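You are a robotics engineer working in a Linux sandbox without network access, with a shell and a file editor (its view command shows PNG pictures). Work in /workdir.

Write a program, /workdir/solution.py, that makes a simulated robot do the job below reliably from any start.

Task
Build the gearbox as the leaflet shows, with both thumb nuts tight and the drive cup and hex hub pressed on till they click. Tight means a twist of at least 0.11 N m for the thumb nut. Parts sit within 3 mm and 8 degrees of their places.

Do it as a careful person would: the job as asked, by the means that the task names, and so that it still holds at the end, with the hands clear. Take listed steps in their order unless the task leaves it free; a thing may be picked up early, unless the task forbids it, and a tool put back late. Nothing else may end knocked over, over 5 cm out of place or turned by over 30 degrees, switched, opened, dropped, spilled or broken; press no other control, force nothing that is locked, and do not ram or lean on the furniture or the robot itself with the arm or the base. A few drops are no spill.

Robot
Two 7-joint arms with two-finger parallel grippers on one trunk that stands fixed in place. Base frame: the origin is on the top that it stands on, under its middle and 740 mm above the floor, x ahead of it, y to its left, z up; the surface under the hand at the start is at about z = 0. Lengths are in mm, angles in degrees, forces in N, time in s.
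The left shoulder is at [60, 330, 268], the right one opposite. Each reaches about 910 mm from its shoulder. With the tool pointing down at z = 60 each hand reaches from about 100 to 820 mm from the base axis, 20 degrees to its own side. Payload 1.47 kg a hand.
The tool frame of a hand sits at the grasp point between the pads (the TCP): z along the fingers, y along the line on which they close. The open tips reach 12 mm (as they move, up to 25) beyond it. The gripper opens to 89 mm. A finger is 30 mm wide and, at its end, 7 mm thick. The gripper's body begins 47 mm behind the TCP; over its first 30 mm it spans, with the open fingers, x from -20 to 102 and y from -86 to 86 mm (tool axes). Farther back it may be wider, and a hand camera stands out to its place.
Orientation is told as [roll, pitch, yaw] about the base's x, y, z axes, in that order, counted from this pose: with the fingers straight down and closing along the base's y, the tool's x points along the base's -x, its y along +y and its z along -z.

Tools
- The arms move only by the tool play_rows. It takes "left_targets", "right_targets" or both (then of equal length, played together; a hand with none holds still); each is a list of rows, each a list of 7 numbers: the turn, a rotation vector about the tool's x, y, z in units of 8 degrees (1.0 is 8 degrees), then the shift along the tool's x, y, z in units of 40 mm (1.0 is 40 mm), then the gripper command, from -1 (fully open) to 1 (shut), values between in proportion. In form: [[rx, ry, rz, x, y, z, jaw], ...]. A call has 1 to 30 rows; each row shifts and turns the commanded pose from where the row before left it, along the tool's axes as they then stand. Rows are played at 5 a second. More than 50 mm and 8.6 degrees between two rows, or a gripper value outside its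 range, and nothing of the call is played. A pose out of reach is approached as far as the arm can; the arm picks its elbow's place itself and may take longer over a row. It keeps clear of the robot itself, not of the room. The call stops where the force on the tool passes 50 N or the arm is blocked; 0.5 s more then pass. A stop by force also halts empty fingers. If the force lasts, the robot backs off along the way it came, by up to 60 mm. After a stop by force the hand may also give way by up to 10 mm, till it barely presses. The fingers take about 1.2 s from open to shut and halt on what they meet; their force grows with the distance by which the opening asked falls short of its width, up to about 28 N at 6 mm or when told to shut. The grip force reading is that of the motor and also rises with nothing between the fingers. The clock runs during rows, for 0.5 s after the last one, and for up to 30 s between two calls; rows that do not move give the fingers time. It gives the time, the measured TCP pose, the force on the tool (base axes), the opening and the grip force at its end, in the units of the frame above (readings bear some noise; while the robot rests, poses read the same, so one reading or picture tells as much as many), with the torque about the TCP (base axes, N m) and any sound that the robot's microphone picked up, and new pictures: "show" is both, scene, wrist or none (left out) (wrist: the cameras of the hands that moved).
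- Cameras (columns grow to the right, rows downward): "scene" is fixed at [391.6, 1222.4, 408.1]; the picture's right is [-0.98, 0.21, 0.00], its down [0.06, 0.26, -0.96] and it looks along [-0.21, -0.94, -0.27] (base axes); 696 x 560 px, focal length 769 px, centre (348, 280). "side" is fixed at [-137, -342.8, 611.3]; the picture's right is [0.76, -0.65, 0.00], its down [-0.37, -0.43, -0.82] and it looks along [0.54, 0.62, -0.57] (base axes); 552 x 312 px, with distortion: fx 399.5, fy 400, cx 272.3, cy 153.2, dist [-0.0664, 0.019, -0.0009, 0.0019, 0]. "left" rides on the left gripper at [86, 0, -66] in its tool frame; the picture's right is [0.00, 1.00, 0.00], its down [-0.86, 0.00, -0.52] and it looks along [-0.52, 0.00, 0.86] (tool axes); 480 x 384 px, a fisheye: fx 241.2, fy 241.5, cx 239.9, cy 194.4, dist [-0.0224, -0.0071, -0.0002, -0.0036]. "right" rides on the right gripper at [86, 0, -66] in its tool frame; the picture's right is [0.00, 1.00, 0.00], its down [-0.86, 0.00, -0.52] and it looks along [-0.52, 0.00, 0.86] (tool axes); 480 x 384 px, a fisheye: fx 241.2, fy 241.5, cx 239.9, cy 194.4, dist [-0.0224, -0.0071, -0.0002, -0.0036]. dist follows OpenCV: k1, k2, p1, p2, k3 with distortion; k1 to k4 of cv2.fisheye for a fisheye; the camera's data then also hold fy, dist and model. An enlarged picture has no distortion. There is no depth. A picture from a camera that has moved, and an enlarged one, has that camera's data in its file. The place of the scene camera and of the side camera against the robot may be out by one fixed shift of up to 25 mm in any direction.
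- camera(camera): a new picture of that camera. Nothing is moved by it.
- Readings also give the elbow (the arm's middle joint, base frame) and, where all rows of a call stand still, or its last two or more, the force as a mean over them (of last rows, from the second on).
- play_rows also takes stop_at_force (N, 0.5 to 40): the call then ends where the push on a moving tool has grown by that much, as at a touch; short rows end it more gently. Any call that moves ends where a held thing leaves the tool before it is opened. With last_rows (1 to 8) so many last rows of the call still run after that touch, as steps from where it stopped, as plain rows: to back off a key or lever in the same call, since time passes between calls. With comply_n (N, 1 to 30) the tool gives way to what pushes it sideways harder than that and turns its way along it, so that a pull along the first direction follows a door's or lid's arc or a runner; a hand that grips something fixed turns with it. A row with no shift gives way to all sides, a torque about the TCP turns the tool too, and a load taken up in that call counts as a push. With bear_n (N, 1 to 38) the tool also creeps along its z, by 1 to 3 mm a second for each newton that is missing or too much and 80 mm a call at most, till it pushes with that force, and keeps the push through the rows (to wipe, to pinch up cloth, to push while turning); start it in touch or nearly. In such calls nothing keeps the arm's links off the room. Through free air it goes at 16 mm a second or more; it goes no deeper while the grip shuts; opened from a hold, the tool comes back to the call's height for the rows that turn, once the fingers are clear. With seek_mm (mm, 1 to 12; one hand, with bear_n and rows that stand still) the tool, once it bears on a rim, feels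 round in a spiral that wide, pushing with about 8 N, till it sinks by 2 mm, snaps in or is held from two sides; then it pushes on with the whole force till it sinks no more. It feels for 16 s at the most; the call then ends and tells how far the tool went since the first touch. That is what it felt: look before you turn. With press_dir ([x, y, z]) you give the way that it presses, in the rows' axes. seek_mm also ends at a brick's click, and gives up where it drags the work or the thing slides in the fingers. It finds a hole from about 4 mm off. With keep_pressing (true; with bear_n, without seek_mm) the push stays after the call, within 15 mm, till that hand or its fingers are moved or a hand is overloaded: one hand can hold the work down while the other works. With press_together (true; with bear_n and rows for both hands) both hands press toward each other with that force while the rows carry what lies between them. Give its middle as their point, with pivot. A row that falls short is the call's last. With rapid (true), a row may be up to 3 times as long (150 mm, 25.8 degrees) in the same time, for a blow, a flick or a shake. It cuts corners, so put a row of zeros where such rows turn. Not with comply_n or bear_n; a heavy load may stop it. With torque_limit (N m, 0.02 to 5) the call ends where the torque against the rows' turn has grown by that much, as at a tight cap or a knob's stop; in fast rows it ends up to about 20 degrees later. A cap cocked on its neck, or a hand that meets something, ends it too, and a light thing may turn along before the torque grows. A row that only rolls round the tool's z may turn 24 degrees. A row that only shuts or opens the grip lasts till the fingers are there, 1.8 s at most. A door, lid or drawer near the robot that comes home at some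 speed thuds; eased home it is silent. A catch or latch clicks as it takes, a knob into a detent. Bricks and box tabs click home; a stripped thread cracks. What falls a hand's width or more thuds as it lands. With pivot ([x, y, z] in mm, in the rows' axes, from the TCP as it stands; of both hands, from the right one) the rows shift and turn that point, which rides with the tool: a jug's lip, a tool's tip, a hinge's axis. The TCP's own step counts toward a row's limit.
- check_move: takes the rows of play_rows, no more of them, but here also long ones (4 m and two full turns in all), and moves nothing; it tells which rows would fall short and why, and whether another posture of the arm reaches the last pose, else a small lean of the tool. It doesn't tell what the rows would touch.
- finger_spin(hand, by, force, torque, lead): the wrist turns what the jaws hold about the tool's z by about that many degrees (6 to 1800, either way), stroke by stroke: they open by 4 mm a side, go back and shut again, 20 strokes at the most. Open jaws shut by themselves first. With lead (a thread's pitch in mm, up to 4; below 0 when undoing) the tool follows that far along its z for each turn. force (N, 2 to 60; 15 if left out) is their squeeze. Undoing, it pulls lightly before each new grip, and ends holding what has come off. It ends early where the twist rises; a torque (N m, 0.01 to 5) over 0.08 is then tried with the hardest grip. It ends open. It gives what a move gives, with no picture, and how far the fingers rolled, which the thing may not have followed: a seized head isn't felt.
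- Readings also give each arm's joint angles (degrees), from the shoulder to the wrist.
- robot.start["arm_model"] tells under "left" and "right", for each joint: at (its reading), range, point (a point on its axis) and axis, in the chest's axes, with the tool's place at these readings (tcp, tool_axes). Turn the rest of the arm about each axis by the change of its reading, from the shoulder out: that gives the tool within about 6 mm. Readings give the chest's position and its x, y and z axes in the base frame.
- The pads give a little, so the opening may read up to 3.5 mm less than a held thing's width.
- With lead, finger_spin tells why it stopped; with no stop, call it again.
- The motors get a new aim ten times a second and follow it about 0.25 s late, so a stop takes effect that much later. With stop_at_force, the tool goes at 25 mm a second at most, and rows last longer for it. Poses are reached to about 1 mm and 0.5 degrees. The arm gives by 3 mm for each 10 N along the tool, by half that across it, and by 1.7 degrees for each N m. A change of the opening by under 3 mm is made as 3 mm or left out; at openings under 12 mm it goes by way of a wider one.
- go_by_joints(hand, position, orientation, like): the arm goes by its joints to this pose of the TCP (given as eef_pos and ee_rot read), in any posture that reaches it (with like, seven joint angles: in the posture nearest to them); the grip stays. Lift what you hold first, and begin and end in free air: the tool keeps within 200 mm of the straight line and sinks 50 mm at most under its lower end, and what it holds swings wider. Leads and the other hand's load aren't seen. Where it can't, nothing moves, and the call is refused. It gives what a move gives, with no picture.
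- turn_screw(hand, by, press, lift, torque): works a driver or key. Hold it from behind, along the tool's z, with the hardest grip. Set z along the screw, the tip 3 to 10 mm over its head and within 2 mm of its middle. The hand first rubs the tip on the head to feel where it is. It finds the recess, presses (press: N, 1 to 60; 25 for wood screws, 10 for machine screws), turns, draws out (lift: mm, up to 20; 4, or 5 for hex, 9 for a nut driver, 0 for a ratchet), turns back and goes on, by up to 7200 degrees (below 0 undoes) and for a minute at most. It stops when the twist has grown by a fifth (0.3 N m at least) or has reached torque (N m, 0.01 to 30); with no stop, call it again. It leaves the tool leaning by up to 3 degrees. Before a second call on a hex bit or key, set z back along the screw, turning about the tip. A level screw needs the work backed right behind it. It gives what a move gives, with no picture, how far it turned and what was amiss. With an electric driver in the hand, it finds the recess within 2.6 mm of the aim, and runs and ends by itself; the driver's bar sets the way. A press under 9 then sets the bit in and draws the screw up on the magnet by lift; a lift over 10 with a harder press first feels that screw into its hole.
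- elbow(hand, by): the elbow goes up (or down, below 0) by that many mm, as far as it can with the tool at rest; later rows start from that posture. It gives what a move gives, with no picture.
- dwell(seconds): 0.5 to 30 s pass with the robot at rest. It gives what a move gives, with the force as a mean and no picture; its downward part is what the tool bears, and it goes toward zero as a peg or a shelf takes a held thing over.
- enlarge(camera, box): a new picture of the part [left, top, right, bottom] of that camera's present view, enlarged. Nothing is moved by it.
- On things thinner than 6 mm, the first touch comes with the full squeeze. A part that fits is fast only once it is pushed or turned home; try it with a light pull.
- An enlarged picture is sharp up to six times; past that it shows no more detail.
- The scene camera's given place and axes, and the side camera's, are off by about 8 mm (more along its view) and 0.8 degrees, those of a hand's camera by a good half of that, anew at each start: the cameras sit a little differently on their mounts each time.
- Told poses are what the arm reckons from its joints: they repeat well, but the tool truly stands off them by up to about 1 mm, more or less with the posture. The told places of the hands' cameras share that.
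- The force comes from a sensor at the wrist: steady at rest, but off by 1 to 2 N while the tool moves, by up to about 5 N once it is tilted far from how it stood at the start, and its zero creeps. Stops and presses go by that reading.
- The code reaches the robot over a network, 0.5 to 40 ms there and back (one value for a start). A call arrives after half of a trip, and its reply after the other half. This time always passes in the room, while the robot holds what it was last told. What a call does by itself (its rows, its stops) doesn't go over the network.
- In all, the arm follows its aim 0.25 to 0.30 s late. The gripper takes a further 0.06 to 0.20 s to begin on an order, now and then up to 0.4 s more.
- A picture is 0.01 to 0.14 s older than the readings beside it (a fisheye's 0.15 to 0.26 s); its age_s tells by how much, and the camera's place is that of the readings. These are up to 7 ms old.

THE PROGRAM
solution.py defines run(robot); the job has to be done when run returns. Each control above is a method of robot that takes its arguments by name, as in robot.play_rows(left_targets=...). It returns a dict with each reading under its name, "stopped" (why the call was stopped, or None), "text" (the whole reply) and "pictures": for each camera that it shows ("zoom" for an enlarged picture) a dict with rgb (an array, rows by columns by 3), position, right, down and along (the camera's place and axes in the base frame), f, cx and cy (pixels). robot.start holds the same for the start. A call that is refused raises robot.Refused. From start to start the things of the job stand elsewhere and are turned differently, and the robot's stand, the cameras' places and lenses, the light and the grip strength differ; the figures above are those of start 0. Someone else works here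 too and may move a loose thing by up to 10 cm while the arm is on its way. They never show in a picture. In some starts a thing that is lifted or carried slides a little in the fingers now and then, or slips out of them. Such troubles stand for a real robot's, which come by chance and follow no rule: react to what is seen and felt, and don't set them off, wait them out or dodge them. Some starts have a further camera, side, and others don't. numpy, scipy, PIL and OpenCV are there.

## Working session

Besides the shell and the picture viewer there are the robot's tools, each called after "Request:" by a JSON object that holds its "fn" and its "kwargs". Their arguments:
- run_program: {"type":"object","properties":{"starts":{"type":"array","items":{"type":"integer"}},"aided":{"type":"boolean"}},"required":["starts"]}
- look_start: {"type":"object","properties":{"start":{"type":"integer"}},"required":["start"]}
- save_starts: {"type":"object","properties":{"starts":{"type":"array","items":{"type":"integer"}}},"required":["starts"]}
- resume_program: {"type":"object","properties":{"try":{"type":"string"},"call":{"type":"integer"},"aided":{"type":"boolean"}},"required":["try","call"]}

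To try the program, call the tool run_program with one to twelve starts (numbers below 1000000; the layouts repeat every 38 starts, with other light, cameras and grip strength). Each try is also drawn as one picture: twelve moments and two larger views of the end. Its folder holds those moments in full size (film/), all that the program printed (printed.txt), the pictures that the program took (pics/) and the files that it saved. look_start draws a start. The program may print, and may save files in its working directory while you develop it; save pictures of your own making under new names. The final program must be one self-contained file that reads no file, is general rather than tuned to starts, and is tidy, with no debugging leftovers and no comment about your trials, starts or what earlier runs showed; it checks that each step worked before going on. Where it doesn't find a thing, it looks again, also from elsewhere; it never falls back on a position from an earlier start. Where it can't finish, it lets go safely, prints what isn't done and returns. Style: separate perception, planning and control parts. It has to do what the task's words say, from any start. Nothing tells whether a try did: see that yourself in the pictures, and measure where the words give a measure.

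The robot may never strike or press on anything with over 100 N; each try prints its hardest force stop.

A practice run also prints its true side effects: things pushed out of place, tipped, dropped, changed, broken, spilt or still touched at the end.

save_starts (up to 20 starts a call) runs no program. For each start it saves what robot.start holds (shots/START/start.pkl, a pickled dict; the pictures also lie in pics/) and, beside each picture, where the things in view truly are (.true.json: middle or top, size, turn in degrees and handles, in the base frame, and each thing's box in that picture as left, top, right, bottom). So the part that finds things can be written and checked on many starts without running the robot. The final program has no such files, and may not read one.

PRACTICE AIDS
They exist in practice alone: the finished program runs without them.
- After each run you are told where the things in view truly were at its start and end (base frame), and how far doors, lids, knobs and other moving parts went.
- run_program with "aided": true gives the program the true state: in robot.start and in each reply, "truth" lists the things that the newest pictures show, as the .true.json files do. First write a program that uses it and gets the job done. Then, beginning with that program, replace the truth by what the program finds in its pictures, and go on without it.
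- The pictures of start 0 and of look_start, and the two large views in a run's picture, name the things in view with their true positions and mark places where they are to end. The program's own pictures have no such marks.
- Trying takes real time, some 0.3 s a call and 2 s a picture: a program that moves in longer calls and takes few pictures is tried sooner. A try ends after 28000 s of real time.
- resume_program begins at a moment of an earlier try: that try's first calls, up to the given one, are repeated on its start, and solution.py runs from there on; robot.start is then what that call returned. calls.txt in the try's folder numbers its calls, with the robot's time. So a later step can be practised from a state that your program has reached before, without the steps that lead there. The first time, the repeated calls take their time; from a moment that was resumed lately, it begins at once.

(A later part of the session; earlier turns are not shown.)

```bash
cd /workdir && cat src/10_solids.py
```

```text
# ======================================================================================
# Solids: shapes to draw, to match and to keep clear of
# ======================================================================================

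class Column:
    """An upright solid, round or with any outline, with bevels at its foot and its top.

    As a hole, its bevels flare outward. Unless it is drawn, its edges are not looked for.
    """

    def __init__(self, section, foot, top, bevels=(0.0, 0.0), at=(0.0, 0.0), drawn=True):
        self.foot, self.top, self.bevels, self.drawn = foot, top, bevels, drawn
        self.at = np.array(at, float)
        self.corners = None if np.isscalar(section) else np.array(section, float)
        self.radius = float(section if self.corners is None else np.hypot(*self.corners.T).max())

    @cached_property
    def table(self):
        """The signed distance to the outline on a grid, the grid's half size and its cell."""
        half = np.abs(self.corners).max(axis=0) + 2
        cell = max(0.1, half.max() / 500)
        grid = np.zeros((2 * half[::-1] / cell).astype(int) + 2, np.uint8)
        cv2.fillPoly(grid, [np.round((self.corners + half) / cell * 16).astype(np.int32)], 1, shift=4)
        inside = cv2.distanceTransform(grid, cv2.DIST_L2, 5)
        outside = cv2.distanceTransform(1 - grid, cv2.DIST_L2, 5)
        return (inside - outside - grid) * cell, half, cell

    def inset(self, points):
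        """How far these points lie inside the section."""
        x, y = points[..., 0] - self.at[0], points[..., 1] - self.at[1]
        if self.corners is None:
            return self.radius - np.sqrt(x * x + y * y)
        table, half, cell = self.table
        near_x, near_y = np.clip(x, -half[0], half[0]), np.clip(y, -half[1], half[1])
        inset = table[((near_y + half[1]) / cell + 0.5).astype(int),
                      ((near_x + half[0]) / cell + 0.5).astype(int)]
        beyond = np.sqrt((x - near_x) ** 2 + (y - near_y) ** 2)
        return np.sign(inset) * np.sqrt(inset ** 2 + beyond ** 2 - 1.7 * inset * beyond)

    def depth(self, points, hole=False):
        """How far these points lie inside the column."""
        inset = self.inset(points)
        ends = []
        for bevel, within in zip(self.bevels, (points[..., 2] - self.foot, self.top - points[..., 2])):
            if hole and bevel:
                inset = np.maximum(inset, (inset + bevel - within) * 0.7)
                within = within + 1.0
            elif bevel:
                within = np.minimum(within, (inset + within - bevel) * 0.7)
            ends.append(within)
        return np.minimum(inset, np.minimum(*ends))

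    def gap(self, points):
        """How far these points lie from the column; negative inside."""
        beside = -self.inset(points)
        beyond = np.maximum(self.foot - points[..., 2], points[..., 2] - self.top)
        return (np.sqrt(np.maximum(beside, 0) ** 2 + np.maximum(beyond, 0) ** 2)
                + np.minimum(np.maximum(beside, beyond), 0))

    def rim(self, height, inward=0.0, spacing=0.8):
        """Points round the section at this height, with their tangents."""
        if self.corners is None:
            outward = polygon(max(24, int(2 * np.pi * self.radius / spacing)), 1.0)
            xy = outward * self.radius
        else:
            sides = np.roll(self.corners, -1, axis=0) - self.corners
            counts = np.maximum(1, np.linalg.norm(sides, axis=1) / (1.5 * spacing)).astype(int)
            side = np.repeat(np.arange(len(sides)), counts)
            share = np.concatenate([(np.arange(n) + 0.5) / n for n in counts])
            xy = self.corners[side] + sides[side] * share[:, None]
            outward = unit(sides[side, ::-1] * (1, -1))
        xy = xy + self.at - inward * outward
        return np.c_[xy, np.full(len(xy), height), -outward[:, 1], outward[:, 0], 0 * xy[:, 0]]

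    def edges(self, hole=False):
        rims = []
        for end, bevel, way in zip((self.foot, self.top), self.bevels, (1, -1)):
            rims.append(self.rim(end, -bevel if hole else bevel))
            if bevel >= 0.7:
                rims.append(self.rim(end + way * bevel))
        return np.vstack(rims)

    def contours(self, eye):
        """Points on the two lines along which the wall turns away from the eye."""
        toward = eye[:2] - self.at
        away = np.hypot(*toward)
        if away < 1.05 * self.radius or not self.drawn:
            return np.empty((0, 6))
        if self.corners is None:
            angles = np.arctan2(toward[1], toward[0]) + np.arccos(self.radius / away) * np.array([-1, 1])
            sides = self.radius * np.c_[np.cos(angles), np.sin(angles)]
        else:
            bearing = self.corners @ (toward[1], -toward[0]) / ((toward - self.corners) @ toward)
            sides = self.corners[[bearing.argmin(), bearing.argmax()]]
        spacing = 0.7 / max(away / distance(eye, np.r_[self.at, self.top]), 0.3)
        return np.vstack([upright_line(self.at + side, self.foot + self.bevels[0] + 0.4,
                                       self.top - self.bevels[1], spacing) for side in sides])


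class Shape:
    """A part as columns less holes, in its own frame, with z up as it is built in."""

    def __init__(self, solids, holes=(), marks=()):
        self.solids, self.holes, self.marks = solids, holes, marks
        self.hull = np.vstack([solid.rim(z, spacing=3.0)[:, :3] for solid in solids
                               for z in (solid.foot, solid.top)])
        self.middle = (self.hull.min(axis=0) + self.hull.max(axis=0)) / 2
        self.size = float(np.linalg.norm(self.hull - self.middle, axis=1).max())

    @cached_property
    def edges(self):
        edges = np.vstack([solid.edges() for solid in self.solids if solid.drawn]
                          + [hole.edges(hole=True) for hole in self.holes] + list(self.marks))
        return edges[np.abs(self.depth(edges[:, :3])) < 0.4]

    def depth(self, points):
        """How far these points lie inside the part; negative outside."""
        depth = reduce(np.maximum, [solid.depth(points) for solid in self.solids])
        return reduce(np.minimum, [-hole.depth(points, hole=True) for hole in self.holes], depth)

    def gap(self, points):
        """How far these points lie from the part, its holes taken as filled."""
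        return reduce(np.minimum, [solid.gap(points) for solid in self.solids])

    def hides(self, points, eye, margin=-0.08):
        """Which of these points the part hides from the eye."""
        way = unit(eye - points)
        closest = np.sum((self.middle - points) * way, axis=1)
        passes = np.linalg.norm(points + way * np.maximum(closest, 0)[:, None] - self.middle,
                                axis=1) < self.size + 1
        hidden = np.zeros(len(points), bool)
        steps = np.r_[0.35, 0.7, 1.2, 2, 3, np.arange(4.5, 2 * self.size, max(2, self.size / 25))]
        first = np.maximum(closest[passes] - self.size, 0)
        samples = points[passes, None] + way[passes, None] * (first[:, None] + steps)[..., None]
        hidden[passes] = (self.depth(samples) > -margin).any(axis=1)
        return hidden

    def seen_edges(self, eye, every=1):
        """The edge points, with tangents, that show from the eye."""
        edges = np.vstack([self.edges] + [solid.contours(eye) for solid in self.solids])[::every]
        return edges[~self.hides(edges[:, :3], eye)]


class Stack(Shape):
    """Upright parts built together. A member is a shape, its offset, and whether it is drawn."""

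    def __init__(self, members):
        self.members = members
        super().__init__([Column(solid.radius if solid.corners is None else solid.corners,
                                 solid.foot + at[2], solid.top + at[2], at=solid.at + at[:2])
                          for shape, at, _ in members for solid in shape.solids])

    def depth(self, points):
        return np.max([shape.depth(points - at) for shape, at, _ in self.members], axis=0)

    def hides(self, points, eye, margin=-0.08):
        return np.any([shape.hides(points - at, eye - at, margin) for shape, at, _ in self.members],
                      axis=0)

    def seen_edges(self, eye, every=1):
        seen = []
        for member in (member for member in self.members if member[2]):
            edges = member[0].seen_edges(eye - member[1], every) + np.r_[member[1], 0, 0, 0]
            for shape, at, _ in (other for other in self.members if other is not member):
                edges = edges[~shape.hides(edges[:, :3] - at, eye - at)]
            seen.append(edges)
        return np.vstack(seen)


class Block:
    """A box along the axes, between two corners."""

    def __init__(self, low, high):
        self.middle, self.half = np.add(low, high) / 2, np.subtract(high, low) / 2
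        self.size = float(np.linalg.norm(self.half))

    def gap(self, points):
        beyond = np.abs(points - self.middle) - self.half
        return np.linalg.norm(np.maximum(beyond, 0), axis=-1) + np.minimum(beyond.max(axis=-1), 0)


class Balls:
    """Balls, each with the margin that it is to keep; centres may hold many placings of them."""

    def __init__(self, centres, radii, margins):
        self.centres, self.radii, self.margins = centres, radii, margins

    def __add__(self, other):
        return Balls(np.concatenate([self.centres, other.centres], axis=-2),
                     np.r_[self.radii, other.radii], np.r_[self.margins, other.margins])

    def at(self, poses):
        placed = self.centres @ np.swapaxes(poses[..., :3, :3], -1, -2) + poses[..., None, :3, 3]
        return Balls(placed, self.radii, self.margins)

    @cached_property
    def middle(self):
        return self.centres.reshape(-1, 3).mean(axis=0)

    @cached_property
    def size(self):
        return float((np.linalg.norm(self.centres - self.middle, axis=-1) + self.radii).max())

    def gap(self, points):
        return (cdist(points, self.centres.reshape(-1, 3)) - self.radii).min(axis=1)


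@dataclass(eq=False)
class Obstacle:
    """A shape at a pose, which may truly stand off by its slack."""
    shape: object
    pose: np.ndarray = field(default_factory=pose)
    slack: float = 0.0

    def gap(self, points, exact_within):
        """How far these points lie from it; farther than exact_within, at least how far."""
        local = apply(inverse(self.pose), points)
        gap = np.linalg.norm(local - self.shape.middle, axis=-1) - self.shape.size
        near = gap < exact_within + self.slack
        if near.any():
            gap[near] = self.shape.gap(local[near])
        return gap - self.slack


def ring(radius, height):
    return Column(radius, height, height).rim(height)


def upright_line(xy, foot, top, spacing=0.7):
    heights = np.arange(foot, top, spacing)
    line = np.tile([*xy, 0, 0, 0, 1.0], (len(heights), 1))
    line[:, 2] = heights
    return line


def polygon(sides, radius):
    angles = np.arange(sides) * 2 * np.pi / sides
    return np.c_[radius * np.cos(angles), radius * np.sin(angles)]


def box(x, y):
    return np.array([(-x, -y), (x, -y), (x, y), (-x, y)], float)


def hull_of(circles):
    """The outline drawn tight round circles (x, y, radius)."""
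    points = np.vstack([polygon(48, radius) + (x, y) for x, y, radius in circles])
    return cv2.convexHull(points.astype(np.float32))[:, 0]


def rounded_box(x, y, radius):
    return hull_of([(*corner, radius) for corner in box(x - radius, y - radius)])


def toothed(teeth, module=1.25):
    """A gear's outline, with one tooth on the x axis."""
    pitch = teeth * module / 2
    flank = [(pitch - 1.25 * module, 0.9), (pitch, 0.72), (pitch + 0.95 * module, 0.3)]
    tooth = [(r, -w) for r, w in flank] + [(r, w) for r, w in flank[::-1]]
    polar = np.array([(r, 2 * np.pi * k / teeth + w * module / r)
                      for k in range(teeth) for r, w in tooth])
    return polar[:, :1] * np.c_[np.cos(polar[:, 1]), np.sin(polar[:, 1])]
```

```bash
cd /workdir && cat src/20_view.py src/25_chart.py; cat tools/ed.py; cat tools/rp.sh; cat tools/replay.py; cat tools/m2.sh
```

```text
# ======================================================================================
# Perception: pictures, and fitting a shape to their edges
# ======================================================================================

class View:
    """A picture together with its camera."""

    def __init__(self, picture, correction=np.eye(4)):
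        axes = np.column_stack([picture[key] for key in ("right", "down", "along")])
        self.told = pose(picture["position"], Rotation.from_matrix(axes).as_matrix())
        self.pose = self.told @ correction
        self.rgb = np.asarray(picture["rgb"], np.float32)
        self.smooth = cv2.GaussianBlur(self.rgb, (0, 0), 0.8)
        self.height, self.width = self.rgb.shape[:2]
        self.focal = np.array([picture["f"], picture.get("fy", picture["f"])], float)
        self.centre = np.array([picture["cx"], picture["cy"]], float) - 0.5
        self.model, self.dist = picture.get("model"), picture.get("dist")
        grain = np.linalg.norm(self.smooth[::4, 2::4] - self.smooth[::4, :-2:4], axis=2)
        self.grain = max(0.4, float(np.median(grain)) / 2)
        self.maps = {}

    @property
    def eye(self):
        return self.pose[:3, 3]

    def pixels(self, local):
        """Where points given in the camera's frame show."""
        if self.model == "fisheye":
            off = np.maximum(np.hypot(local[..., 0], local[..., 1]), 1e-9)
            angle = np.minimum(np.arctan2(off, local[..., 2]), 1.45)
            bent = angle * (1 + sum(k * angle ** (2 * i + 2) for i, k in enumerate(self.dist)))
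            flat = local[..., :2] * (bent / off)[..., None]
        else:
            flat = local[..., :2] / np.maximum(local[..., 2:], 1e-3)
        return flat * self.focal + self.centre

    def project(self, points):
        return self.pixels(apply(inverse(self.pose), points))

    def inside(self, pixels, border=2):
        return np.all((pixels >= border)
                      & (pixels < np.array([self.width, self.height]) - 1 - border), axis=-1)

    def scale_at(self, point):
        """Pixels for each mm at this point, in an enlarged picture."""
        return self.focal[0] / max(30.0, (point - self.eye) @ self.pose[:3, 2])

    def sample(self, pixels):
        pixels = np.asarray(pixels, np.float32)
        return cv2.remap(self.smooth, pixels[..., 0], pixels[..., 1], cv2.INTER_LINEAR,
                         borderMode=cv2.BORDER_REPLICATE)

    def edge_maps(self, shrink):
        """How strong an edge the shrunk picture has at each pixel, for eight directions."""
        if shrink in self.maps:
            return self.maps[shrink]
        small = cv2.resize(self.rgb, None, fx=shrink, fy=shrink, interpolation=cv2.INTER_AREA)
        small = cv2.GaussianBlur(np.log(small + 25), (0, 0), 0.7)
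        dx, dy = (cv2.Sobel(small, cv2.CV_32F, *order) / 8 for order in ((1, 0), (0, 1)))
        maps = []
        for cos, sin in polygon(16, 1.0)[:8].astype(np.float32):
            across = np.linalg.norm(cos * dx + sin * dy, axis=2)
            along = np.linalg.norm(cos * dy - sin * dx, axis=2)
            strength = np.maximum(across - along, 0) ** 2
            strength /= strength + 0.04 ** 2
            maps.append(cv2.GaussianBlur(strength, (0, 0), 0.7)
                        - 0.7 * cv2.GaussianBlur(strength, (0, 0), 4))
        self.maps[shrink] = np.array(maps)
        return self.maps[shrink]


def drawn_edges(view, shape, local, blockers=(), every=1):
    """The edge points of a shape at this pose in the camera's frame that show in the view.

    Gives the points, their pixels and the edges' normals in the picture.
    """
    edges = shape.seen_edges(inverse(local)[:3, 3], every)
    points = apply(local, edges[:, :3])
    pixels = view.pixels(points)
    along = view.pixels(points + 0.1 * edges[:, 3:] @ local[:3, :3].T) - pixels
    keep = view.inside(pixels, 4)
    for other, where in blockers:
        to_other = inverse(where) @ view.pose
        keep[keep] = ~other.hides(apply(to_other, points[keep]), to_other[:3, 3], margin=0.4)
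    return edges[keep, :3], pixels[keep], unit(along[keep, ::-1] * (1, -1))


def nearest_edges(view, pixels, normals, reach):
    """For each pixel, the offset along its normal to a picture edge, and that edge's worth."""
    steps = np.arange(-np.ceil(2 * reach) - 2, np.ceil(2 * reach) + 2.5, 1.0)
    line = pixels[:, None] + normals[:, None] * steps[:, None]
    side = 1.5 * normals[:, None, ::-1] * (1, -1)
    before, after = view.sample(line - side), view.sample(line + side)
    colours = (before + view.sample(line) + after) / 3
    slope = np.linalg.norm(colours[:, 2:] - colours[:, :-2], axis=2) / 2
    askew = np.linalg.norm(after - before, axis=2)[:, 2:-2] / 3
    left, middle, right = slope[:, :-2], slope[:, 1:-1], slope[:, 2:]
    peak = (middle >= left) & (middle > right) & (askew < 0.7 * middle)
    worth = peak * middle ** 2 / (middle ** 2 + (2.5 * view.grain) ** 2)
    rank = worth * middle ** 0.35 * np.exp(-0.5 * (steps[2:-2] / reach) ** 2)
    best = np.arange(len(pixels)), rank.argmax(axis=1)
    bend = np.minimum(left[best] - 2 * middle[best] + right[best], -1e-6)
    offset = steps[2:-2][best[1]] + np.clip(0.5 * (left[best] - right[best]) / bend, -0.5, 0.5)
    return offset, worth[best]


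@dataclass
class Fit:
    """A fitted pose, and the share of its edges that the picture bears out."""
    pose: np.ndarray
    score: float


@dataclass(frozen=True, eq=False)
class Doubt:
    """How far a guess may be off: shifts along three axes and turns about them."""
    shifts: tuple
    turns: tuple
    axes: np.ndarray = field(default_factory=lambda: np.eye(3))

    def information(self, free_axis):
        covariance = np.diag(np.square(self.shifts + self.turns)).astype(float)
        covariance[3:, 3:] += 30 ** 2 * np.outer(free_axis @ self.axes, free_axis @ self.axes)
        return np.linalg.inv(covariance)


def borne_out(worths, normals):
    """The mean worth of some edges; less if those of one direction are lacking, as along a mere line."""
    weights = (normals @ polygon(16, 1.0)[:8].T) ** 8
    by_direction = (worths @ weights + 3 * worths.mean()) / (weights.sum(axis=0) + 3)
    return float(min(worths.mean(), 2 * by_direction.min()))


def fit_shape(view, shape, guess, doubt, blockers, spins=False):
    """Moves a guessed pose till the shape's edges lie on those of the picture."""
    frame = pose(apply(guess, shape.middle), doubt.axes)
    rest, camera = inverse(frame) @ guess, inverse(view.pose) @ frame
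    prior = doubt.information(guess[:3, 2] * spins)
    change = np.zeros(6)
    for reach in (1.1, 0.7, 0.5, 0.3, 0.2, 0.15):
        points, pixels, normals = drawn_edges(view, shape, camera @ nudge(change) @ rest, blockers)
        if len(points) < 25:
            return Fit(guess, 0.0)
        points = apply(rest, points)
        width = max(1.2, reach * view.scale_at(frame[:3, 3]))
        offset, worth = nearest_edges(view, pixels, normals, width)

        def misses(six):
            moved = view.pixels(apply(camera @ nudge(six), points))
            return np.sum((moved - pixels) * normals, axis=1) - offset

        slopes = np.column_stack([(misses(change + 0.01 * e) + offset) / 0.01 for e in np.eye(6)])
        matched = change
        for _ in range(5):
            now = slopes @ (change - matched) - offset
            weight = worth / (1 + (now / (0.6 * width)) ** 2) ** 2 / (2.5 * width) ** 2
            normal = slopes.T @ (slopes * weight[:, None]) + prior
            change = change - np.linalg.solve(normal, slopes.T @ (weight * now) + prior @ change)
    worth = worth * np.exp(-0.5 * (misses(change) / (0.8 * width)) ** 2)
    _, distinct = np.unique(np.round(pixels / (0.5 * view.scale_at(frame[:3, 3]))), axis=0, return_index=True)
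    shown = len(points) / max(1, len(drawn_edges(view, shape, camera @ nudge(change) @ rest)[0]))
    return Fit(frame @ nudge(change) @ rest, borne_out(worth[distinct], normals[distinct]) * min(1.0, shown / 0.4))


def colour_share(view, kind, where):
    """The share of a part's widest piece that shows in the part's colour, if it has this pose."""
    solid = max(kind.plain.solids, key=lambda solid: solid.radius ** 2 * (solid.top - solid.foot))
    inner = np.array([solid.rim(solid.foot + share * (solid.top - solid.foot), 0.3 * solid.radius)[:, :3]
                      for share in (0.2, 0.5, 0.8)])
    rgb = view.sample(view.project(apply(where, inner)))
    return float(kind.colour.likeness(rgb, np.median(view.rgb.mean(axis=2))).mean())


def best_of(fits):
    return max(fits, key=lambda fit: fit.score)


def sweep(view, shape, guesses, reach, cell, blockers, plane):
    """Slides each guessed pose over a plane to where its edges match best; the best come first."""
    shrink = min(1.0, round(1 / (cell * view.scale_at(apply(guesses[0], shape.middle))), 2))
    maps = view.edge_maps(shrink)
    steps = np.arange(-int(reach / cell / 1.2), reach / cell / 1.2) * cell * 1.2
    slides = np.stack(np.meshgrid(steps, steps), axis=-1).reshape(-1, 2)
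    slides = slides[np.hypot(*slides.T) <= reach] @ plane
    moves = (slides @ view.pose[:3, :3]).astype(np.float32)
    every = max(2, int(shape.size / 9))
    fits = []
    for guess in guesses:
        local = inverse(view.pose) @ guess
        points, _, normals = drawn_edges(view, shape, local, blockers, every)
        if len(points) >= 15:
            way = np.round(np.arctan2(normals[:, 1], normals[:, 0]) / np.pi * 8).astype(int) % 8
            pixels = view.pixels(apply(local, points).astype(np.float32) + moves[:, None])
            column, row = (np.clip((pixels[..., i] + 0.5) * shrink, 0, maps.shape[2 - i] - 1).astype(int)
                           for i in (0, 1))
            scores = maps[way, row, column].sum(axis=1) / (len(points) + 10)
            fits.append(Fit(pose(slides[scores.argmax()]) @ guess, float(scores.max())))
    return sorted(fits, key=lambda fit: -fit.score)


def rivals(kind, fits, count, apart):
    """Of these ranked fits, the first few at each tilt that differ in the way they point."""
    ways = {}
    for fit in fits:
        others = ways.setdefault(round(tilt_of(fit.pose) / 20), [])
        way = fit.pose[:3, 2 if kind.round else 0]
        if (fit.score > 0.5 * fits[0].score and len(others) < count
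                and all(angle_between(way, other) >= apart for other in others)):
            others.append(way)
            yield fit


def recognise(view, kind, guesses, reach, doubt, blockers):
    """The best fit of a part within reach of any guess, along the first two axes of the doubt."""
    plane = doubt.axes.T[:2]
    roughs = sweep(view, kind.plain, guesses, reach, np.clip(kind.shape.size / 30, 0.6, 1.5), blockers, plane)
    detailed = kind.round and kind.period > 0
    if detailed:
        phases = [turn("z", angle) for angle in np.arange(0, kind.period, min(kind.period / 3, 20))]
        roughs = [fit for rough in rivals(kind, roughs, 8, 0)
                  for fit in sweep(view, kind.shape, [rough.pose @ phase for phase in phases], 4.0, 0.5,
                                   blockers, plane)[:1]]
        roughs.sort(key=lambda fit: -fit.score)
    fits = [fit_shape(view, kind.shape, rough.pose, doubt, blockers, detailed)
            for rough in list(rivals(kind, roughs, 3, 4 if detailed else 15))[:5]]
    return best_of(fits + [Fit(guesses[0], 0.0)])


def orientations(kind, tilts):
    """The tilts and yaws at which to try a part."""
    if not kind.round:
        return [(0, yaw) for yaw in np.arange(0, kind.period or 360, 4)]
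    return [(tilt, yaw) for tilt in tilts for yaw in (range(0, 360, 12) if tilt % 180 else (0,))]


class Chart:
    """A wide picture laid flat on the bench, where things are spotted by their colour."""
    CELL = 2.0

    def __init__(self, view):
        self.view, self.eye = view, view.eye
        x, y = np.meshgrid(np.arange(-60, 660, self.CELL), self.eye[1] + np.arange(-520, 520, self.CELL),
                           indexing="ij")
        self.points = np.dstack([x, y, 0 * x])
        pixels = view.project(self.points)
        self.rgb = view.sample(pixels)
        self.bench_grey = self.rgb.mean(axis=2).astype(np.uint8)
        self.seen = view.inside(pixels) & (np.linalg.norm(pixels - view.centre, axis=2) < view.focal[0])

    def discount(self, hull):
        """Keeps a big bright thing with this hull from counting as bench, against which small things stand out."""
        cells = (on_ray(self.eye, hull, 0.0) - self.points[0, 0])[:, 1::-1] / self.CELL
        cv2.fillConvexPoly(self.bench_grey, cv2.convexHull(cells.astype(np.int32)),
                           float(np.median(self.bench_grey[self.seen])))

    def spots(self, kind):
        """Points of the bench behind which a thing of this kind may show; the likeliest come first."""
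        radius = max(solid.radius for solid in kind.plain.solids) / self.CELL
        around = cv2.medianBlur(self.bench_grey, 2 * int(np.clip(2.5 * radius, 14, 60)) + 1)
        likeness = (self.seen * kind.colour.likeness(self.rgb, around)).astype(np.float32)
        patch = (cv2.GaussianBlur(likeness, (0, 0), 0.55 * radius)
                 - cv2.GaussianBlur(likeness, (0, 0), 1.4 * radius))
        peaks = (patch == ndimage.maximum_filter(patch, int(2 * radius) + 1)) & (patch > 0.06)
        return self.points[peaks][np.argsort(-patch[peaks])]

    def leaflets(self):
        """The poses of the leaflets, from the straight edges at which they stand on the bench."""
        back = int(np.searchsorted(self.points[:, 0, 0], 400))
        cool = np.log(self.rgb[back:, :, 1:].sum(axis=2) + 10)
        pale = self.rgb.min(axis=2) > 0.7 * self.rgb.max(axis=2)
        paper = (cool[4:] - cool[:-4] > 0.35) & (pale & self.seen)[back + 4:]
        paper = ndimage.binary_opening(paper, np.ones((1, 5)))
        columns = np.flatnonzero(paper.any(axis=0))
        front = self.points[back + 3 + paper.argmax(axis=0)[columns], columns, :2]
        poses = []
        while len(front) * self.CELL > 160:
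            runs = []
            for slope in np.tan(np.radians(np.arange(-12, 12.5, 0.75))):
                offsets = front[:, 0] - slope * front[:, 1]
                near = np.abs(offsets - offsets[:, None]) < 3
                line = front[near[near.sum(axis=1).argmax()]]
                runs += np.split(line, np.flatnonzero(np.diff(line[:, 1]) > 150) + 1)
            edge = max(runs, key=len)
            if len(edge) * self.CELL < 160:
                break
            near, far = sorted(edge[[0, -1], 1], key=lambda y: abs(y - self.eye[1]))
            middle = near + np.sign(far - near) * max(LEAFLET_WIDTH, abs(far - near)) / 2
            slope, offset = np.polyfit(edge[:, 1], edge[:, 0], 1)
            poses.append(shift(offset + slope * middle, middle)
                         @ turn("xz", (90, -np.degrees(np.arctan(slope)))))
            front = front[np.abs(front[:, 1] - middle) > LEAFLET_WIDTH / 2 + 10]
        return poses


def on_ray(eye, point, height):
    """Where the line of sight through a point passes this height."""
    return eye + (point - eye) * (height - eye[2]) / (point[..., 2:] - eye[2])


def sub(f,a,b,n=1):
    f='/workdir/'+f; s=open(f).read(); assert s.count(a)>=1,(f,a); assert n==0 or s.count(a)==n,('many',s.count(a),a); open(f,'w').write(s.replace(a,b))
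def block(f,start,end,new):
    f='/workdir/'+f; s=open(f).read(); assert s.count(start)==1,(s.count(start),start); i=s.index(start); j=s.index(end,i+len(start)) if end else len(s); open(f,'w').write(s[:i]+new+s[j:])
cd /workdir; n=$1; shift; (python tools/replay.py $n 0 "$@" & python tools/replay.py $n 1 "$@"; wait)
"""replay.py OUT part runs...: replays the stored fits with the present solution.py;  replay.py cmp A B"""
import sys; sys.path.insert(0,'/workdir/tools')
if sys.argv[1]=='cmp':
    import pickle,glob,numpy as np
    A,B=({k:v for f in glob.glob(f'/tmp/rp_{n}_*.pkl') for k,v in pickle.load(open(f,'rb')).items()} for n in sys.argv[2:4])
    by={}
    for k in sorted(A):
        if k not in B: continue
        (n,a,p),(_,b,q)=A[k],B[k]; d=np.linalg.norm(p-q) if p is not None and q is not None else (0 if p is q else 99)
        if a>0.4: by.setdefault(n,[]).append((a,b))
        if (a>0.4)!=(b>0.4) or (a>0.4 and (abs(a-b)>0.13 or d>1.5)): print(k,n,f'{a:.2f}->{b:.2f} d={d:.1f}')
    for n,v in sorted(by.items()): v=np.array(v); print(n,len(v),'mean',v.mean(0).round(2),'p5',np.percentile(v,5,axis=0).round(2))
    sys.exit()
from pk import *
out={}; part=int(sys.argv[2]); fs=[f for r in sys.argv[3:] for f in files(r)][part::2]
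fits=[]; _r=S.recognise
def rec(*a,**k): fits.append(_r(*a,**k)); return fits[-1]
S.recognise=rec
for f in fs:
    tag=f[-6:-4]
    if tag not in ('id','me','lo','se'): continue
    d=get(f); E=eyes(d); h=d['hand']; key=f.split('runs/')[1].replace('/pk/','_')[:-4]; fits.clear()
    try:
        if tag=='id':
            t=E.identify(h,[KN[d['kind']]],d['point'],'ask' in sys.argv[1] and d['kind']=='bearing'); out[key]=('id '+d['kind'],t.score,S.apply(t.pose,t.kind.heart))
        if tag=='me':
            t=min((t for t in E.bench.things if t.kind.name==d['kind']),key=lambda t:S.distance(t.pose[:3,3],d['was'][:3,3])); t.pose=d['was']
            fit=E.measure(h,t)[1]; out[key]=('me '+d['kind'],fit.score,S.apply(fit.pose,t.kind.heart))
        if tag=='lo':
            P=E.check_load(h); out[key]=('lo '+d['arms'][h]['load'][0],S.best_of(fits).score,None if P is None else P[:3,3])
        if tag=='se':
            z=E.seated_height(h,SN[d['seat']]); out[key]=('se '+SN[d['seat']].kind.name,S.best_of(fits).score,None if z is None else np.array([z]))
    except Exception as e: print(key,repr(e)[:80])
pickle.dump(out,open(f'/tmp/rp_{sys.argv[1]}_{part}.pkl','wb'))
cd /workdir; A=(); B=(); k=0; for n in "$@"; do if ((k++%2)); then A+=($n); else B+=($n); fi; done
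(python tools/mock.py ${A[@]} > /tmp/m1.txt 2>&1 & python tools/mock.py ${B[@]} > /tmp/m2.txt 2>&1; wait); cut -c1-260 /tmp/m1.txt /tmp/m2.txt | grep -v "^Not done\|^The gearbox\|!! rows" | uniq
```

```bash
cd /workdir && cat tools/dev_tail.py; cat tools/st.sh; cat tools/ov.py; cat tools/pk.py; ls runs | tail -30; nproc
```

```text
# ---------------- development harness (not part of the final program) ----------------
import os, pickle, time, traceback
np.set_printoptions(suppress=True, precision=1, linewidth=200)
DEV = {"n": 0, "t0": time.time(), "k": 0}
def log(*a):
    DEV["f"].write(f"[{DEV['n']:4d} {time.time()-DEV['t0']:5.0f}s] " + " ".join(map(str, a)) + "\n"); DEV["f"].flush()
def ps(P):
    return f"{P[:3,3]} t{tilt_of(P):.1f} h{heading(P[:3,2 if tilt_of(P)>10 else 0]):.1f}"
class Spy:
    def __init__(s, robot): s.r = robot; s.Refused = robot.Refused; s.start = robot.start; s.truth = None
    def __getattr__(s, name):
        f = getattr(s.r, name)
        def g(**k):
            DEV["n"] += 1
            t = time.time()
            try: r = f(**k)
            except s.Refused as e:
                log("REFUSED", name, {a: b for a, b in k.items() if "targets" not in a}, e); raise
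            if r.get("truth"): DEV["truth"] = r["truth"]
            if name in ("camera", "enlarge"):
                p = next(iter(r["pictures"].values())); DEV["pic"] = p
                return r
            h = k.get("hand") or ("left" if "left_targets" in k else "right" if "right_targets" in k else DEV.get("h", "left")); DEV["h"] = h
            rows = k.get(h + "_targets", [])
            opt = {a: (round(b, 2) if isinstance(b, float) else b) for a, b in k.items() if "targets" not in a and a not in ("hand", "like", "position", "orientation", "seconds")}
            extra = re.findall(r"heard:[^\n]*|[^\n]*(?:short|reach)[^\n]*", r["text"])
            if name != "dwell" or DEV.get("turning"):
                log("   ", name[:5], h[0], len(rows) or "", opt or "", np.array(r[h + "_eef_pos"]), np.array(r[h + "_ee_rot"]), "w", r[h + "_grip_width"], "F", np.array(r[h + "_force"]), "Tz", r[h + "_ft_torque"][2], f"{time.time()-t:.0f}s", (r["stopped"] or "")[:90].replace("the force on the tool changed by as much as was asked", "FORCE"), extra or "", *(["|", np.array(r[other_hand(h) + "_eef_pos"]), r[other_hand(h) + "_grip_width"], "J", np.round(r[h + "_joint angles"]).astype(int)] if DEV.get("turning") else []))
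            return r
        return g
def save(tag, view, items, blockers=()):
    os.makedirs("ov", exist_ok=True)
    DEV["k"] += 1
    im = np.clip(view.rgb * 1.2, 0, 255).astype(np.uint8)
    for shape, P in items:
        try:
            _, px, _ = drawn_edges(view, shape, inverse(view.pose) @ P, blockers, 2)
            for p in px: cv2.circle(im, tuple(int(round(x * 16)) for x in p), 10, (255, 0, 255), -1, cv2.LINE_AA, 4)
        except Exception as e: pass
    name = f"ov/{DEV['n']:04d}_{tag.replace(' ', '_')}"
    cv2.imwrite(name + ".jpg", im[..., ::-1], [1, 88])
def keep(tag, **more):
    os.makedirs("pk", exist_ok=True)
    p = dict(DEV["pic"]); p["rgb"] = cv2.imencode(".png", np.asarray(p["rgb"], np.uint8))[1]
    J = DEV["job"]; B = J.bench
    pickle.dump(dict(pic=p, corr=J.eyes.corrections, things=[(t.kind.name, t.pose) for t in B.things], built={s.name: z for s, z in B.built.items()}, leaflets=B.leaflets, span=B.span,
                     arms={h: dict(tool=a.tool, joints=a.joints, width=a.width, load=a.load and (a.load.kind.name, a.load.hold.tool, a.load.hold.width)) for h, a in J.arms.items()}, truth=DEV.get("truth"), **more),
                open(f"pk/{DEV['n']:04d}_{tag.replace(' ', '_')}.pkl", "wb"))
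def wrap_(cls, name, after=None, before=None):
    f = getattr(cls, name)
    def g(self, *a, **k):
        if before: before(self, *a, **k)
        t = time.process_time()
        r = f(self, *a, **k)
        DEV["cpu"] = time.process_time() - t
        if after: after(self, r, *a, **k)
        return r
    setattr(cls, name, g)
def a_close(s, v, hand, point, radius): DEV["view"] = v
def a_wide(s, v, hand): save("wide_" + hand, v, []); keep("wide", hand=hand)
def a_identify(s, thing, hand, kinds, point, askew):
    fit = thing; kind = thing.kind; P = thing.pose
    log("identify", kind.name, hand[0], point[:2], f"{fit.score:.2f}", ps(P) if thing.score > SURE else "-", f"cpu {DEV['cpu']:.0f}")
    save(f"id_{kind.name}_{fit.score:.2f}", DEV["view"], [(s.bench.model(kind).shape, P)]); keep("id", hand=hand, kind=kind.name, point=point)
def b_measure(s, hand, thing): DEV["was"] = thing.pose.copy()
def a_measure(s, r, hand, thing):
    v, fit = r
    log("measure", thing.kind.name, hand[0], f"{fit.score:.2f}", ps(fit.pose), "moved", fit.pose[:3, 3] - DEV["was"][:3, 3])
    save(f"me_{thing.kind.name}_{fit.score:.2f}", v, [(s.bench.model(thing.kind).shape, fit.pose)], s.blockers(v, s.bench.heart(thing), 60, thing)); keep("me", hand=hand, kind=thing.kind.name, was=DEV["was"])
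def a_load(s, P, hand):
    DEV["fit"] = best_of(DEV["fits"])
    arm = s.arms[hand]; G = arm.tool @ inverse(arm.load.hold.tool); m = arm.load.model
    log("load", arm.load.kind.name, f"{DEV['fit'].score:.2f}", *([None] if P is None else ["raw/used", *[apply(inverse(arm.tool), apply(Q, m.shape.middle)) - apply(inverse(arm.tool), apply(G, m.shape.middle)) for Q in (DEV["fit"].pose, P)], round(angle_between(P[:3, 2], G[:3, 2]), 1)]))
    save(f"lo_{arm.load.kind.name}_{DEV['fit'].score:.2f}", DEV["view"], [(m.shape, DEV["fit"].pose)], hand_shapes(arm.tool, arm.load.hold.width)); keep("lo", hand=hand)
def a_seated(s, z, hand, seat):
    fit = best_of(DEV["fits"]); f = inverse(s.bench.base.pose) @ fit.pose
    log("seated", seat.name, z and round(z, 2), f"{fit.score:.2f}", f[:3, 3] - (seat.x, 0, 0), f"t{tilt_of(f):.1f}")
    save(f"se_{seat.kind.name}_{fit.score:.2f}", DEV["view"], [(seat.kind.shape, fit.pose)], [(s.bench.stack(without=seat), s.bench.base.pose)]); keep("se", hand=hand, seat=seat.name)
_recognise = recognise
def recognise(*a, **k):
    DEV["fit"] = _recognise(*a, **k); DEV.setdefault("fits", []).append(DEV["fit"]); return DEV["fit"]
_cc = camera_correction
def camera_correction(s):
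    r = _cc(s); log("calibration", np.round(six_of(r[0]), 2).tolist(), ps(r[1]), f"miss {r[2]:.1f}"); return r
wrap_(Eyes, "close", a_close); wrap_(Eyes, "wide", a_wide); wrap_(Eyes, "identify", a_identify, lambda s, *a: DEV.__setitem__("fits", [])); wrap_(Eyes, "measure", a_measure, b_measure)
wrap_(Eyes, "check_load", a_load, lambda s, *a: DEV.__setitem__("fits", [])); wrap_(Eyes, "seated_height", a_seated, lambda s, *a: DEV.__setitem__("fits", []))
wrap_(Eyes, "find_leaflets", lambda s, r, h: log("leaflets", [l[:2, 3] for l in s.bench.leaflets]))
wrap_(Job, "attempt", lambda s, r, name, step: log("DONE" if r else "GIVEN UP", name), lambda s, name, step: log("STEP", name))
wrap_(Job, "close_on", None, lambda s, stop, w, what: log("close_on", what, stop.hand, stop.at.tool[:3, 3], f"lean {leans_of(stop.at.tool[None])[0]:.0f} cost {stop.cost:.1f}"))
wrap_(Job, "lower", lambda s, r, arm, seat, stop, asides: log("lower", seat.name, r, f"foot {(arm.tool @ inverse(arm.load.hold.tool))[2,3]:.1f}"))
def print(*a):
    log("PRINT", *a); DEV.setdefault("printed", []).append(" ".join(map(str, a)))
    if sum(p.startswith("tighten") for p in DEV["printed"]) >= 3: raise RuntimeError("dev abort")
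_run_down = Job.run_down
def run_down(s, stop, arc):
    if SKIP_NUTS:
        s.close_on(stop, NUT_WIDTH, "the thumb nut"); s.arms[stop.hand].play(rolls(20, 20)); return
    DEV["turning"] = 1; _run_down(s, stop, arc); DEV["turning"] = 0
Job.run_down = run_down
def inject(arm, where):
    k = arm.load and arm.load.kind
    if not k or not DROP: return
    key = DEV.get("step")
    plan = DEV.setdefault("drops", {})
    if key not in plan:
        rng = DEV["rng"]; p = DROP * (0.5 if k is BEARING else 1)
        plan[key] = rng.choice(["lift", "vantage", "lower", "lower"]) if rng.random() < p else None
    if plan[key] != where: return
    plan[key] = None
    return True
def let_fall(arm):
    log("PRINT INJECTED DROP", arm.load.kind.name, arm.tool[:3, 3]); jaw = 1 - 2 * (arm.width + 4) / OPEN
    arm.robot.play_rows(**{arm.hand + "_targets": [[0] * 6 + [jaw]] * 2}); arm.robot.play_rows(**{arm.hand + "_targets": [[0] * 6 + [1]]}); arm.rest()
def a_take(s, arm, *a):
    if inject(arm, "lift"): let_fall(arm)
def b_check_load(s, arm):
    if inject(arm, "vantage"): let_fall(arm)
def b_lower(s, arm, seat, stop, asides):
    if inject(arm, "lower"):
        arm.move(stop.above.tool, shift(z=DEV["rng"].uniform(seat.meet + 8 - seat.release, 70)) @ stop.at.tool, step=10); let_fall(arm)
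wrap_(Job, "take", a_take); wrap_(Job, "check_load", None, b_check_load); wrap_(Job, "lower", None, b_lower)
wrap_(Job, "attempt", None, lambda s, name, step: DEV.__setitem__("step", name))
def run(robot):
    DEV["rng"] = np.random.default_rng(int(np.asarray(robot.start["pictures"]["left"]["rgb"], int).sum()) + SEED)
    import builtins
    DEV["f"] = open("log.txt", "w")
    try:
        J = DEV["job"] = Job.__new__(Job); J.__init__(Spy(robot))
        if SKIP_NUTS:
            t = Job.tighten
            J.steps = [(n, (lambda s=s: s() or True) if n.startswith("tighten") else s) for n, s in J.steps if SKIP_NUTS == 1 or not n.startswith("tighten")]
        if UNTIL: J.steps = J.steps[:UNTIL]
        J.run()
    except Exception:
        log(traceback.format_exc()); builtins.print(traceback.format_exc()[-300:])
    P = DEV.get("printed", [])
    builtins.print(f"{time.time()-DEV['t0']:.0f}s {DEV['n']} calls; {len(P)-1} troubles;", *(p[:110] for p in P[-2:]))
#!/bin/bash
# st.sh RUN from to [moves]  compact log
awk -v a=$2 -v b=$3 '{n=$0; sub(/^\[ */,"",n); n=n+0} n>=a && n<=b' /workdir/runs/$1/log.txt | sed -E 's/stopped in row.*/STOP/; s/stop_at_force/saf/; s/Tz [-0-9.]* [0-9]+s//; s/^\[ *([0-9]+) +[0-9]+s\] +/\1 /; s/ +/ /g; s/\[ /[/g' | cut -c1-140 | if [ -z "$4" ]; then grep -v "go_by\|play_"; else cat; fi
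import sys,glob,cv2,numpy as np
run=sys.argv[1]; cols=int(sys.argv[2]); size=int(sys.argv[3])
fs=[f for a in sys.argv[4:] for f in sorted(glob.glob(f'/workdir/runs/{run}/ov/{int(a):04d}_*'))]
ims=[]
for f in fs:
    i=cv2.imread(f); s=size/max(i.shape[:2]); i=cv2.resize(i,None,fx=s,fy=s,interpolation=cv2.INTER_AREA)
    i=np.pad(i,((0,size-i.shape[0]),(0,size-i.shape[1]),(0,0))); cv2.putText(i,f.split('/')[-1][:-4],(4,16),0,0.5,(0,255,255),1); ims.append(i)
while len(ims)%cols: ims.append(np.zeros_like(ims[0]))
cv2.imwrite('/workdir/v/a.png',np.vstack([np.hstack(ims[k:k+cols]) for k in range(0,len(ims),cols)]))
import sys; sys.path.insert(0,'/workdir/tools')
from vis import *
S=load(); np.set_printoptions(suppress=True,precision=2,linewidth=200)
KN={k.name:k for k in S.KINDS}; SN={s.name:s for s in S.SEATS}
class FakeArm:
    def __init__(s,d):
        s.tool,s.joints,s.width=d['tool'],d['joints'],d['width']
        s.load=d['load'] and S.Load(KN[d['load'][0]],KN[d['load'][0]],S.Hold(d['load'][1],d['load'][2]))
    shapes=S.Arm.shapes
def get(f):
    d=pickle.load(open(f,'rb')); d['pic']['rgb']=cv2.imdecode(d['pic']['rgb'],1); return d
def eyes(d):
    B=S.Bench(); B.things=[S.Thing(KN[k],P) for k,P in d['things']]; B.leaflets=d['leaflets']; B.span=d['span']
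    for n,z in d['built'].items(): B.build(SN[n],z)
    E=S.Eyes(None,{h:FakeArm(a) for h,a in d['arms'].items()},B); E.corrections=dict(d['corr'])
    E.close=lambda h,p,r:E.view(h,d['pic']); E.wide=lambda h:E.view(h,d['pic'])
    return E
def files(run,pat='*'): return sorted(glob.glob(f'/workdir/runs/{run}/pk/{pat}.pkl'))
def ps(P): return f"{P[:3,3]} tilt {S.tilt_of(P):.1f} xhead {S.heading(P[:3,0]):.1f}"
027_start79
027_start80
028_start16
029_start16
030_start12
031_start32
032_start26
033_start126
033_start146
034_start164
034_start184
035_start164
036_start164
037_start164
038_start117
038_start140
039_start118
039_start127
039_start135
039_start141
040_start156
040_start179
041_start200
041_start206
042_start208
042_start222
043_start245
043_start250
043_start251
043_start265
2
```

```bash
cd /workdir && mkdir -p old/ctx13 && cp src/*.py old/ctx13/ && bash tools/st.sh 043_start265 0 130 | cut -c1-150 | head -120; grep PRINT runs/043_start265/log.txt | cut -c1-160
```

```text
2 STEP find the kit
9 leaflets [array([453.3, -79. ]), array([468.3, 687. ])]
10 leaflets [array([454.1, -72.3]), array([468.3, 687. ])]
12 identify base l [167.5 -41.2] 0.59 [163.1 -45. -0.1] t0.5 h-172.4 cpu 1
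18 measure base l 0.60 [162.4 -45.9 1.2] t0.5 h-172.6 moved [-0.7 -1. 1.4]
21 measure base l 0.62 [165.9 -47.1 1.2] t0.1 h-172.7 moved [2.7 -2.2 1.3]
24 measure base l 0.61 [165. -45.7 1.1] t0.3 h-172.5 moved [1.8 -0.8 1.2]
24 calibration [1.62, -1.33, 0.93, 0.01, 0.08, 0.0] [164. -47.6 -0.1] t0.0 h-172.6 miss 0.7
24 calibration [1.62, -1.34, 0.94, 0.01, 0.09, 0.0] [164. -47.6 -0.1] t0.0 h-172.6 miss 0.7
24 calibration [1.62, -1.34, 0.94, 0.01, 0.09, 0.0] [164. -47.6 -0.1] t0.0 h-172.6 miss 0.7
32 measure base r 0.64 [162.4 -46.3 1.3] t0.4 h-172.2 moved [-1.6 1.2 1.4]
35 measure base r 0.63 [164.4 -46.8 2. ] t0.2 h-172.1 moved [0.4 0.8 2.1]
38 measure base r 0.65 [162.1 -49.2 1.3] t0.1 h-171.8 moved [-1.9 -1.6 1.5]
38 calibration [1.53, -1.83, 1.29, -0.19, 0.01, 0.0] [163. -47.7 0. ] t0.0 h-172.0 miss 0.9
38 calibration [1.55, -1.85, 1.3, -0.19, 0.01, 0.0] [163. -47.7 0. ] t0.0 h-172.0 miss 0.9
38 calibration [1.55, -1.85, 1.3, -0.19, 0.01, 0.0] [163. -47.7 0. ] t0.0 h-172.0 miss 0.9
41 leaflets [array([455.6, -83.9]), array([468.3, 687. ])]
43 identify cover r [329.7 202.8] 0.69 [335. 191.8 -0.2] t0.6 h-7.6 cpu 1
44 identify gear rack r [198.8 -203.6] 0.70 [197.7 -205.1 0. ] t1.4 h90.0 cpu 1
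45 identify bearing rack r [191. 189.1] 0.63 [187.6 196.7 0.3] t0.6 h82.3 cpu 0
46 identify output gear r [290.6 -211.4] 0.76 [294.8 -209.1 -0. ] t0.2 h7.4 cpu 1
47 identify cluster gear r [382.5 -242.7] 0.66 [385. -241.5 -0. ] t0.2 h7.3 cpu 1
48 identify input gear r [157.8 62.1] 0.77 [161. 62.4 0. ] t0.2 h11.4 cpu 0
49 identify drive cup r [269.1 -0.4] 0.61 [254.5 1.6 7.8] t90.0 h-7.9 cpu 1
50 identify thumb nut r [308.2 73.9] 0.76 [309.6 72.3 -0. ] t0.0 h0.0 cpu 0
51 identify thumb nut r [208.6 419.7] 0.40 [213.2 430.6 8.7] t90.1 h-148.8 cpu 0
52 identify thumb nut r [224.2 429.5] 0.20 - cpu 0
53 identify thumb nut r [570. -504.5] 0.08 - cpu 0
54 identify thumb nut r [435.2 -250.5] 0.08 - cpu 0
55 identify hex hub r [359. 202.8] 0.15 - cpu 1
56 identify hex hub r [396.2 167.7] 0.31 - cpu 0
57 identify hex hub r [292.6 210.6] 0.15 - cpu 0
58 identify hex hub r [417.6 1.6] 0.52 [407.2 16.2 7.9] t87.9 h-55.2 cpu 0
59 identify bearing r [163.6 249.7] 0.74 [171.8 241.4 13. ] t0.1 h0.0 cpu 1
60 identify bearing r [202.7 200.9] 0.74 [207.7 194.5 13. ] t0.1 h0.0 cpu 1
61 identify bearing r [210.5 241.9] 0.76 [213.2 236. 13. ] t0.1 h0.0 cpu 1
62 identify bearing r [196.9 155.9] 0.75 [202.3 152.8 13. ] t0.1 h0.0 cpu 1
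63 identify bearing r [157.8 206.7] 0.76 [166.2 199.8 13. ] t0.1 h0.0 cpu 1
64 identify bearing r [151.9 159.8] 0.75 [160.8 158.3 13. ] t0.1 h0.0 cpu 1
70 leaflets [array([455.5, -86.9]), array([468.3, 687. ])]
72 identify thumb nut l [228.1 433.3] 0.39 - cpu 0
73 identify thumb nut l [433.3 -254.5] 0.07 - cpu 0
74 identify thumb nut l [433.3 -213.5] 0.06 - cpu 0
75 identify thumb nut l [153.9 292.6] 0.07 - cpu 0
76 identify hex hub l [329.7 200.8] 0.16 - cpu 0
77 identify hex hub l [362.9 192.9] 0.19 - cpu 0
78 identify hex hub l [282.8 171.4] 0.06 - cpu 0
79 identify hex hub l [398.1 161.7] 0.25 - cpu 0
86 identify thumb nut r [422.3 -325.9] 0.11 - cpu 0
87 identify thumb nut r [61.2 -65.8] 0.06 - cpu 0
88 identify thumb nut r [156.3 -331.7] 0.17 - cpu 0
89 identify thumb nut r [424.2 29.4] 0.10 - cpu 0
90 identify hex hub r [404.8 -3.6] 0.52 [405.6 16.3 7.9] t88.2 h-56.7 cpu 1
91 identify hex hub r [265. -15.3] 0.57 [253.3 2.1 7.9] t88.0 h-12.1 cpu 0
95 identify thumb nut r [223.4 431.3] 0.58 [210.9 432.7 0. ] t0.1 h0.0 cpu 0
95 DONE find the kit
95 STEP bring the base within both hands' reach
99 measure base r 0.63 [162.9 -47.2 0.2] t0.2 h-172.1 moved [-0.2 0.4 0.2]
99 close_on the base right [148. -49.3 23.9] lean 0 cost 2.3
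109 measure base r 0.63 [359.9 0.7 0.2] t0.1 h-120.6 moved [-0.9 -0.3 -0.3]
112 measure base r 0.66 [360.3 0.6 -0.2] t0.2 h-120.7 moved [0.4 -0.1 -0.4]
115 measure base r 0.64 [360.1 0.7 0. ] t0.0 h-120.4 moved [0.3 0.1 -0.2]
118 measure base r 0.67 [360. 0. 0.1] t0.1 h-120.7 moved [0.1 -0.7 -0. ]
118 calibration [2.62, -1.71, 1.83, -0.15, -0.23, 0.03] [360. 0.2 -0.2] t0.0 h-120.8 miss 1.3
118 calibration [2.62, -1.71, 1.83, -0.15, -0.23, 0.03] [360. 0.2 -0.2] t0.0 h-120.7 miss 1.3
118 calibration [2.61, -1.72, 1.83, -0.15, -0.23, 0.03] [360. 0.2 -0.2] t0.0 h-120.7 miss 1.3
125 measure base l 0.59 [360.6 1.2 -0. ] t0.3 h-121.0 moved [0.6 1.1 0.2]
128 measure base l 0.58 [361. 0.8 -0. ] t0.2 h-121.0 moved [1. 0.7 0.2]
 File "solution.py", line 2909, in run
 J.run()
 ~~~~~^^
 File "solution.py", line 2345, in run
 while self.steps and self.attempt(*self.steps[0]):
 ~~~~~~~~~~~~^^^^^^^^^^^^^^^^
 File "solution.py", line 2830, in g
 r = f(self, *a, **k)
 File "solution.py", line 2830, in g
 r = f(self, *a, **k)
 File "solution.py", line 2356, in attempt
 if step():
 ~~~~^^
 File "solution.py", line 2579, in install
 self.find(seat.kind)
 ~~~~~~~~~^^^^^^^^^^^
 File "solution.py", line 2439, in find
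 self.look_round([kind], 14)
 ~~~~~~~~~~~~~~~^^^^^^^^^^^^
 File "solution.py", line 2454, in look_round
 self.eyes.search(hand, kinds, askew=count > 0 and len(kinds) == 1)
 ~~~~~~~~~~~~~~~~^^^^^^^^^^^^^^^^^^^^^^^^^^^^^^^^^^^^^^^^^^^^^^^^^^
 File "solution.py", line 1373, in search
 self.bench.note(thing)
 ~~~~~~~~~~~~~~~^^^^^^^
 File "solution.py", line 1157, in note
 self.things += [thing] * new
 ~~~~~~~~^~~~~
TypeError: can't multiply sequence by non-int of type 'numpy.bool'

[ 212   497s] PRINT fit the cluster gear: the fingers shut to 0.0 mm on the cluster gear
[ 220   516s] PRINT fit the cluster gear: the cluster gear is not where it was
[ 280   705s] PRINT fit the IN thumb nut: the thumb nut left the fingers
[ 293   734s] PRINT fit the IN thumb nut: the thumb nut is not where it was
[ 362  1027s] PRINT fit the OUT thumb nut: the thumb nut is not where it was
[ 465  1452s] PRINT fit the drive cup: neither hand can get at the drive cup
[ 469  1511s] PRINT fit the drive cup: the drive cup is not where it was
[ 483  1556s] PRINT fit the drive cup: the drive cup is not where it was
```

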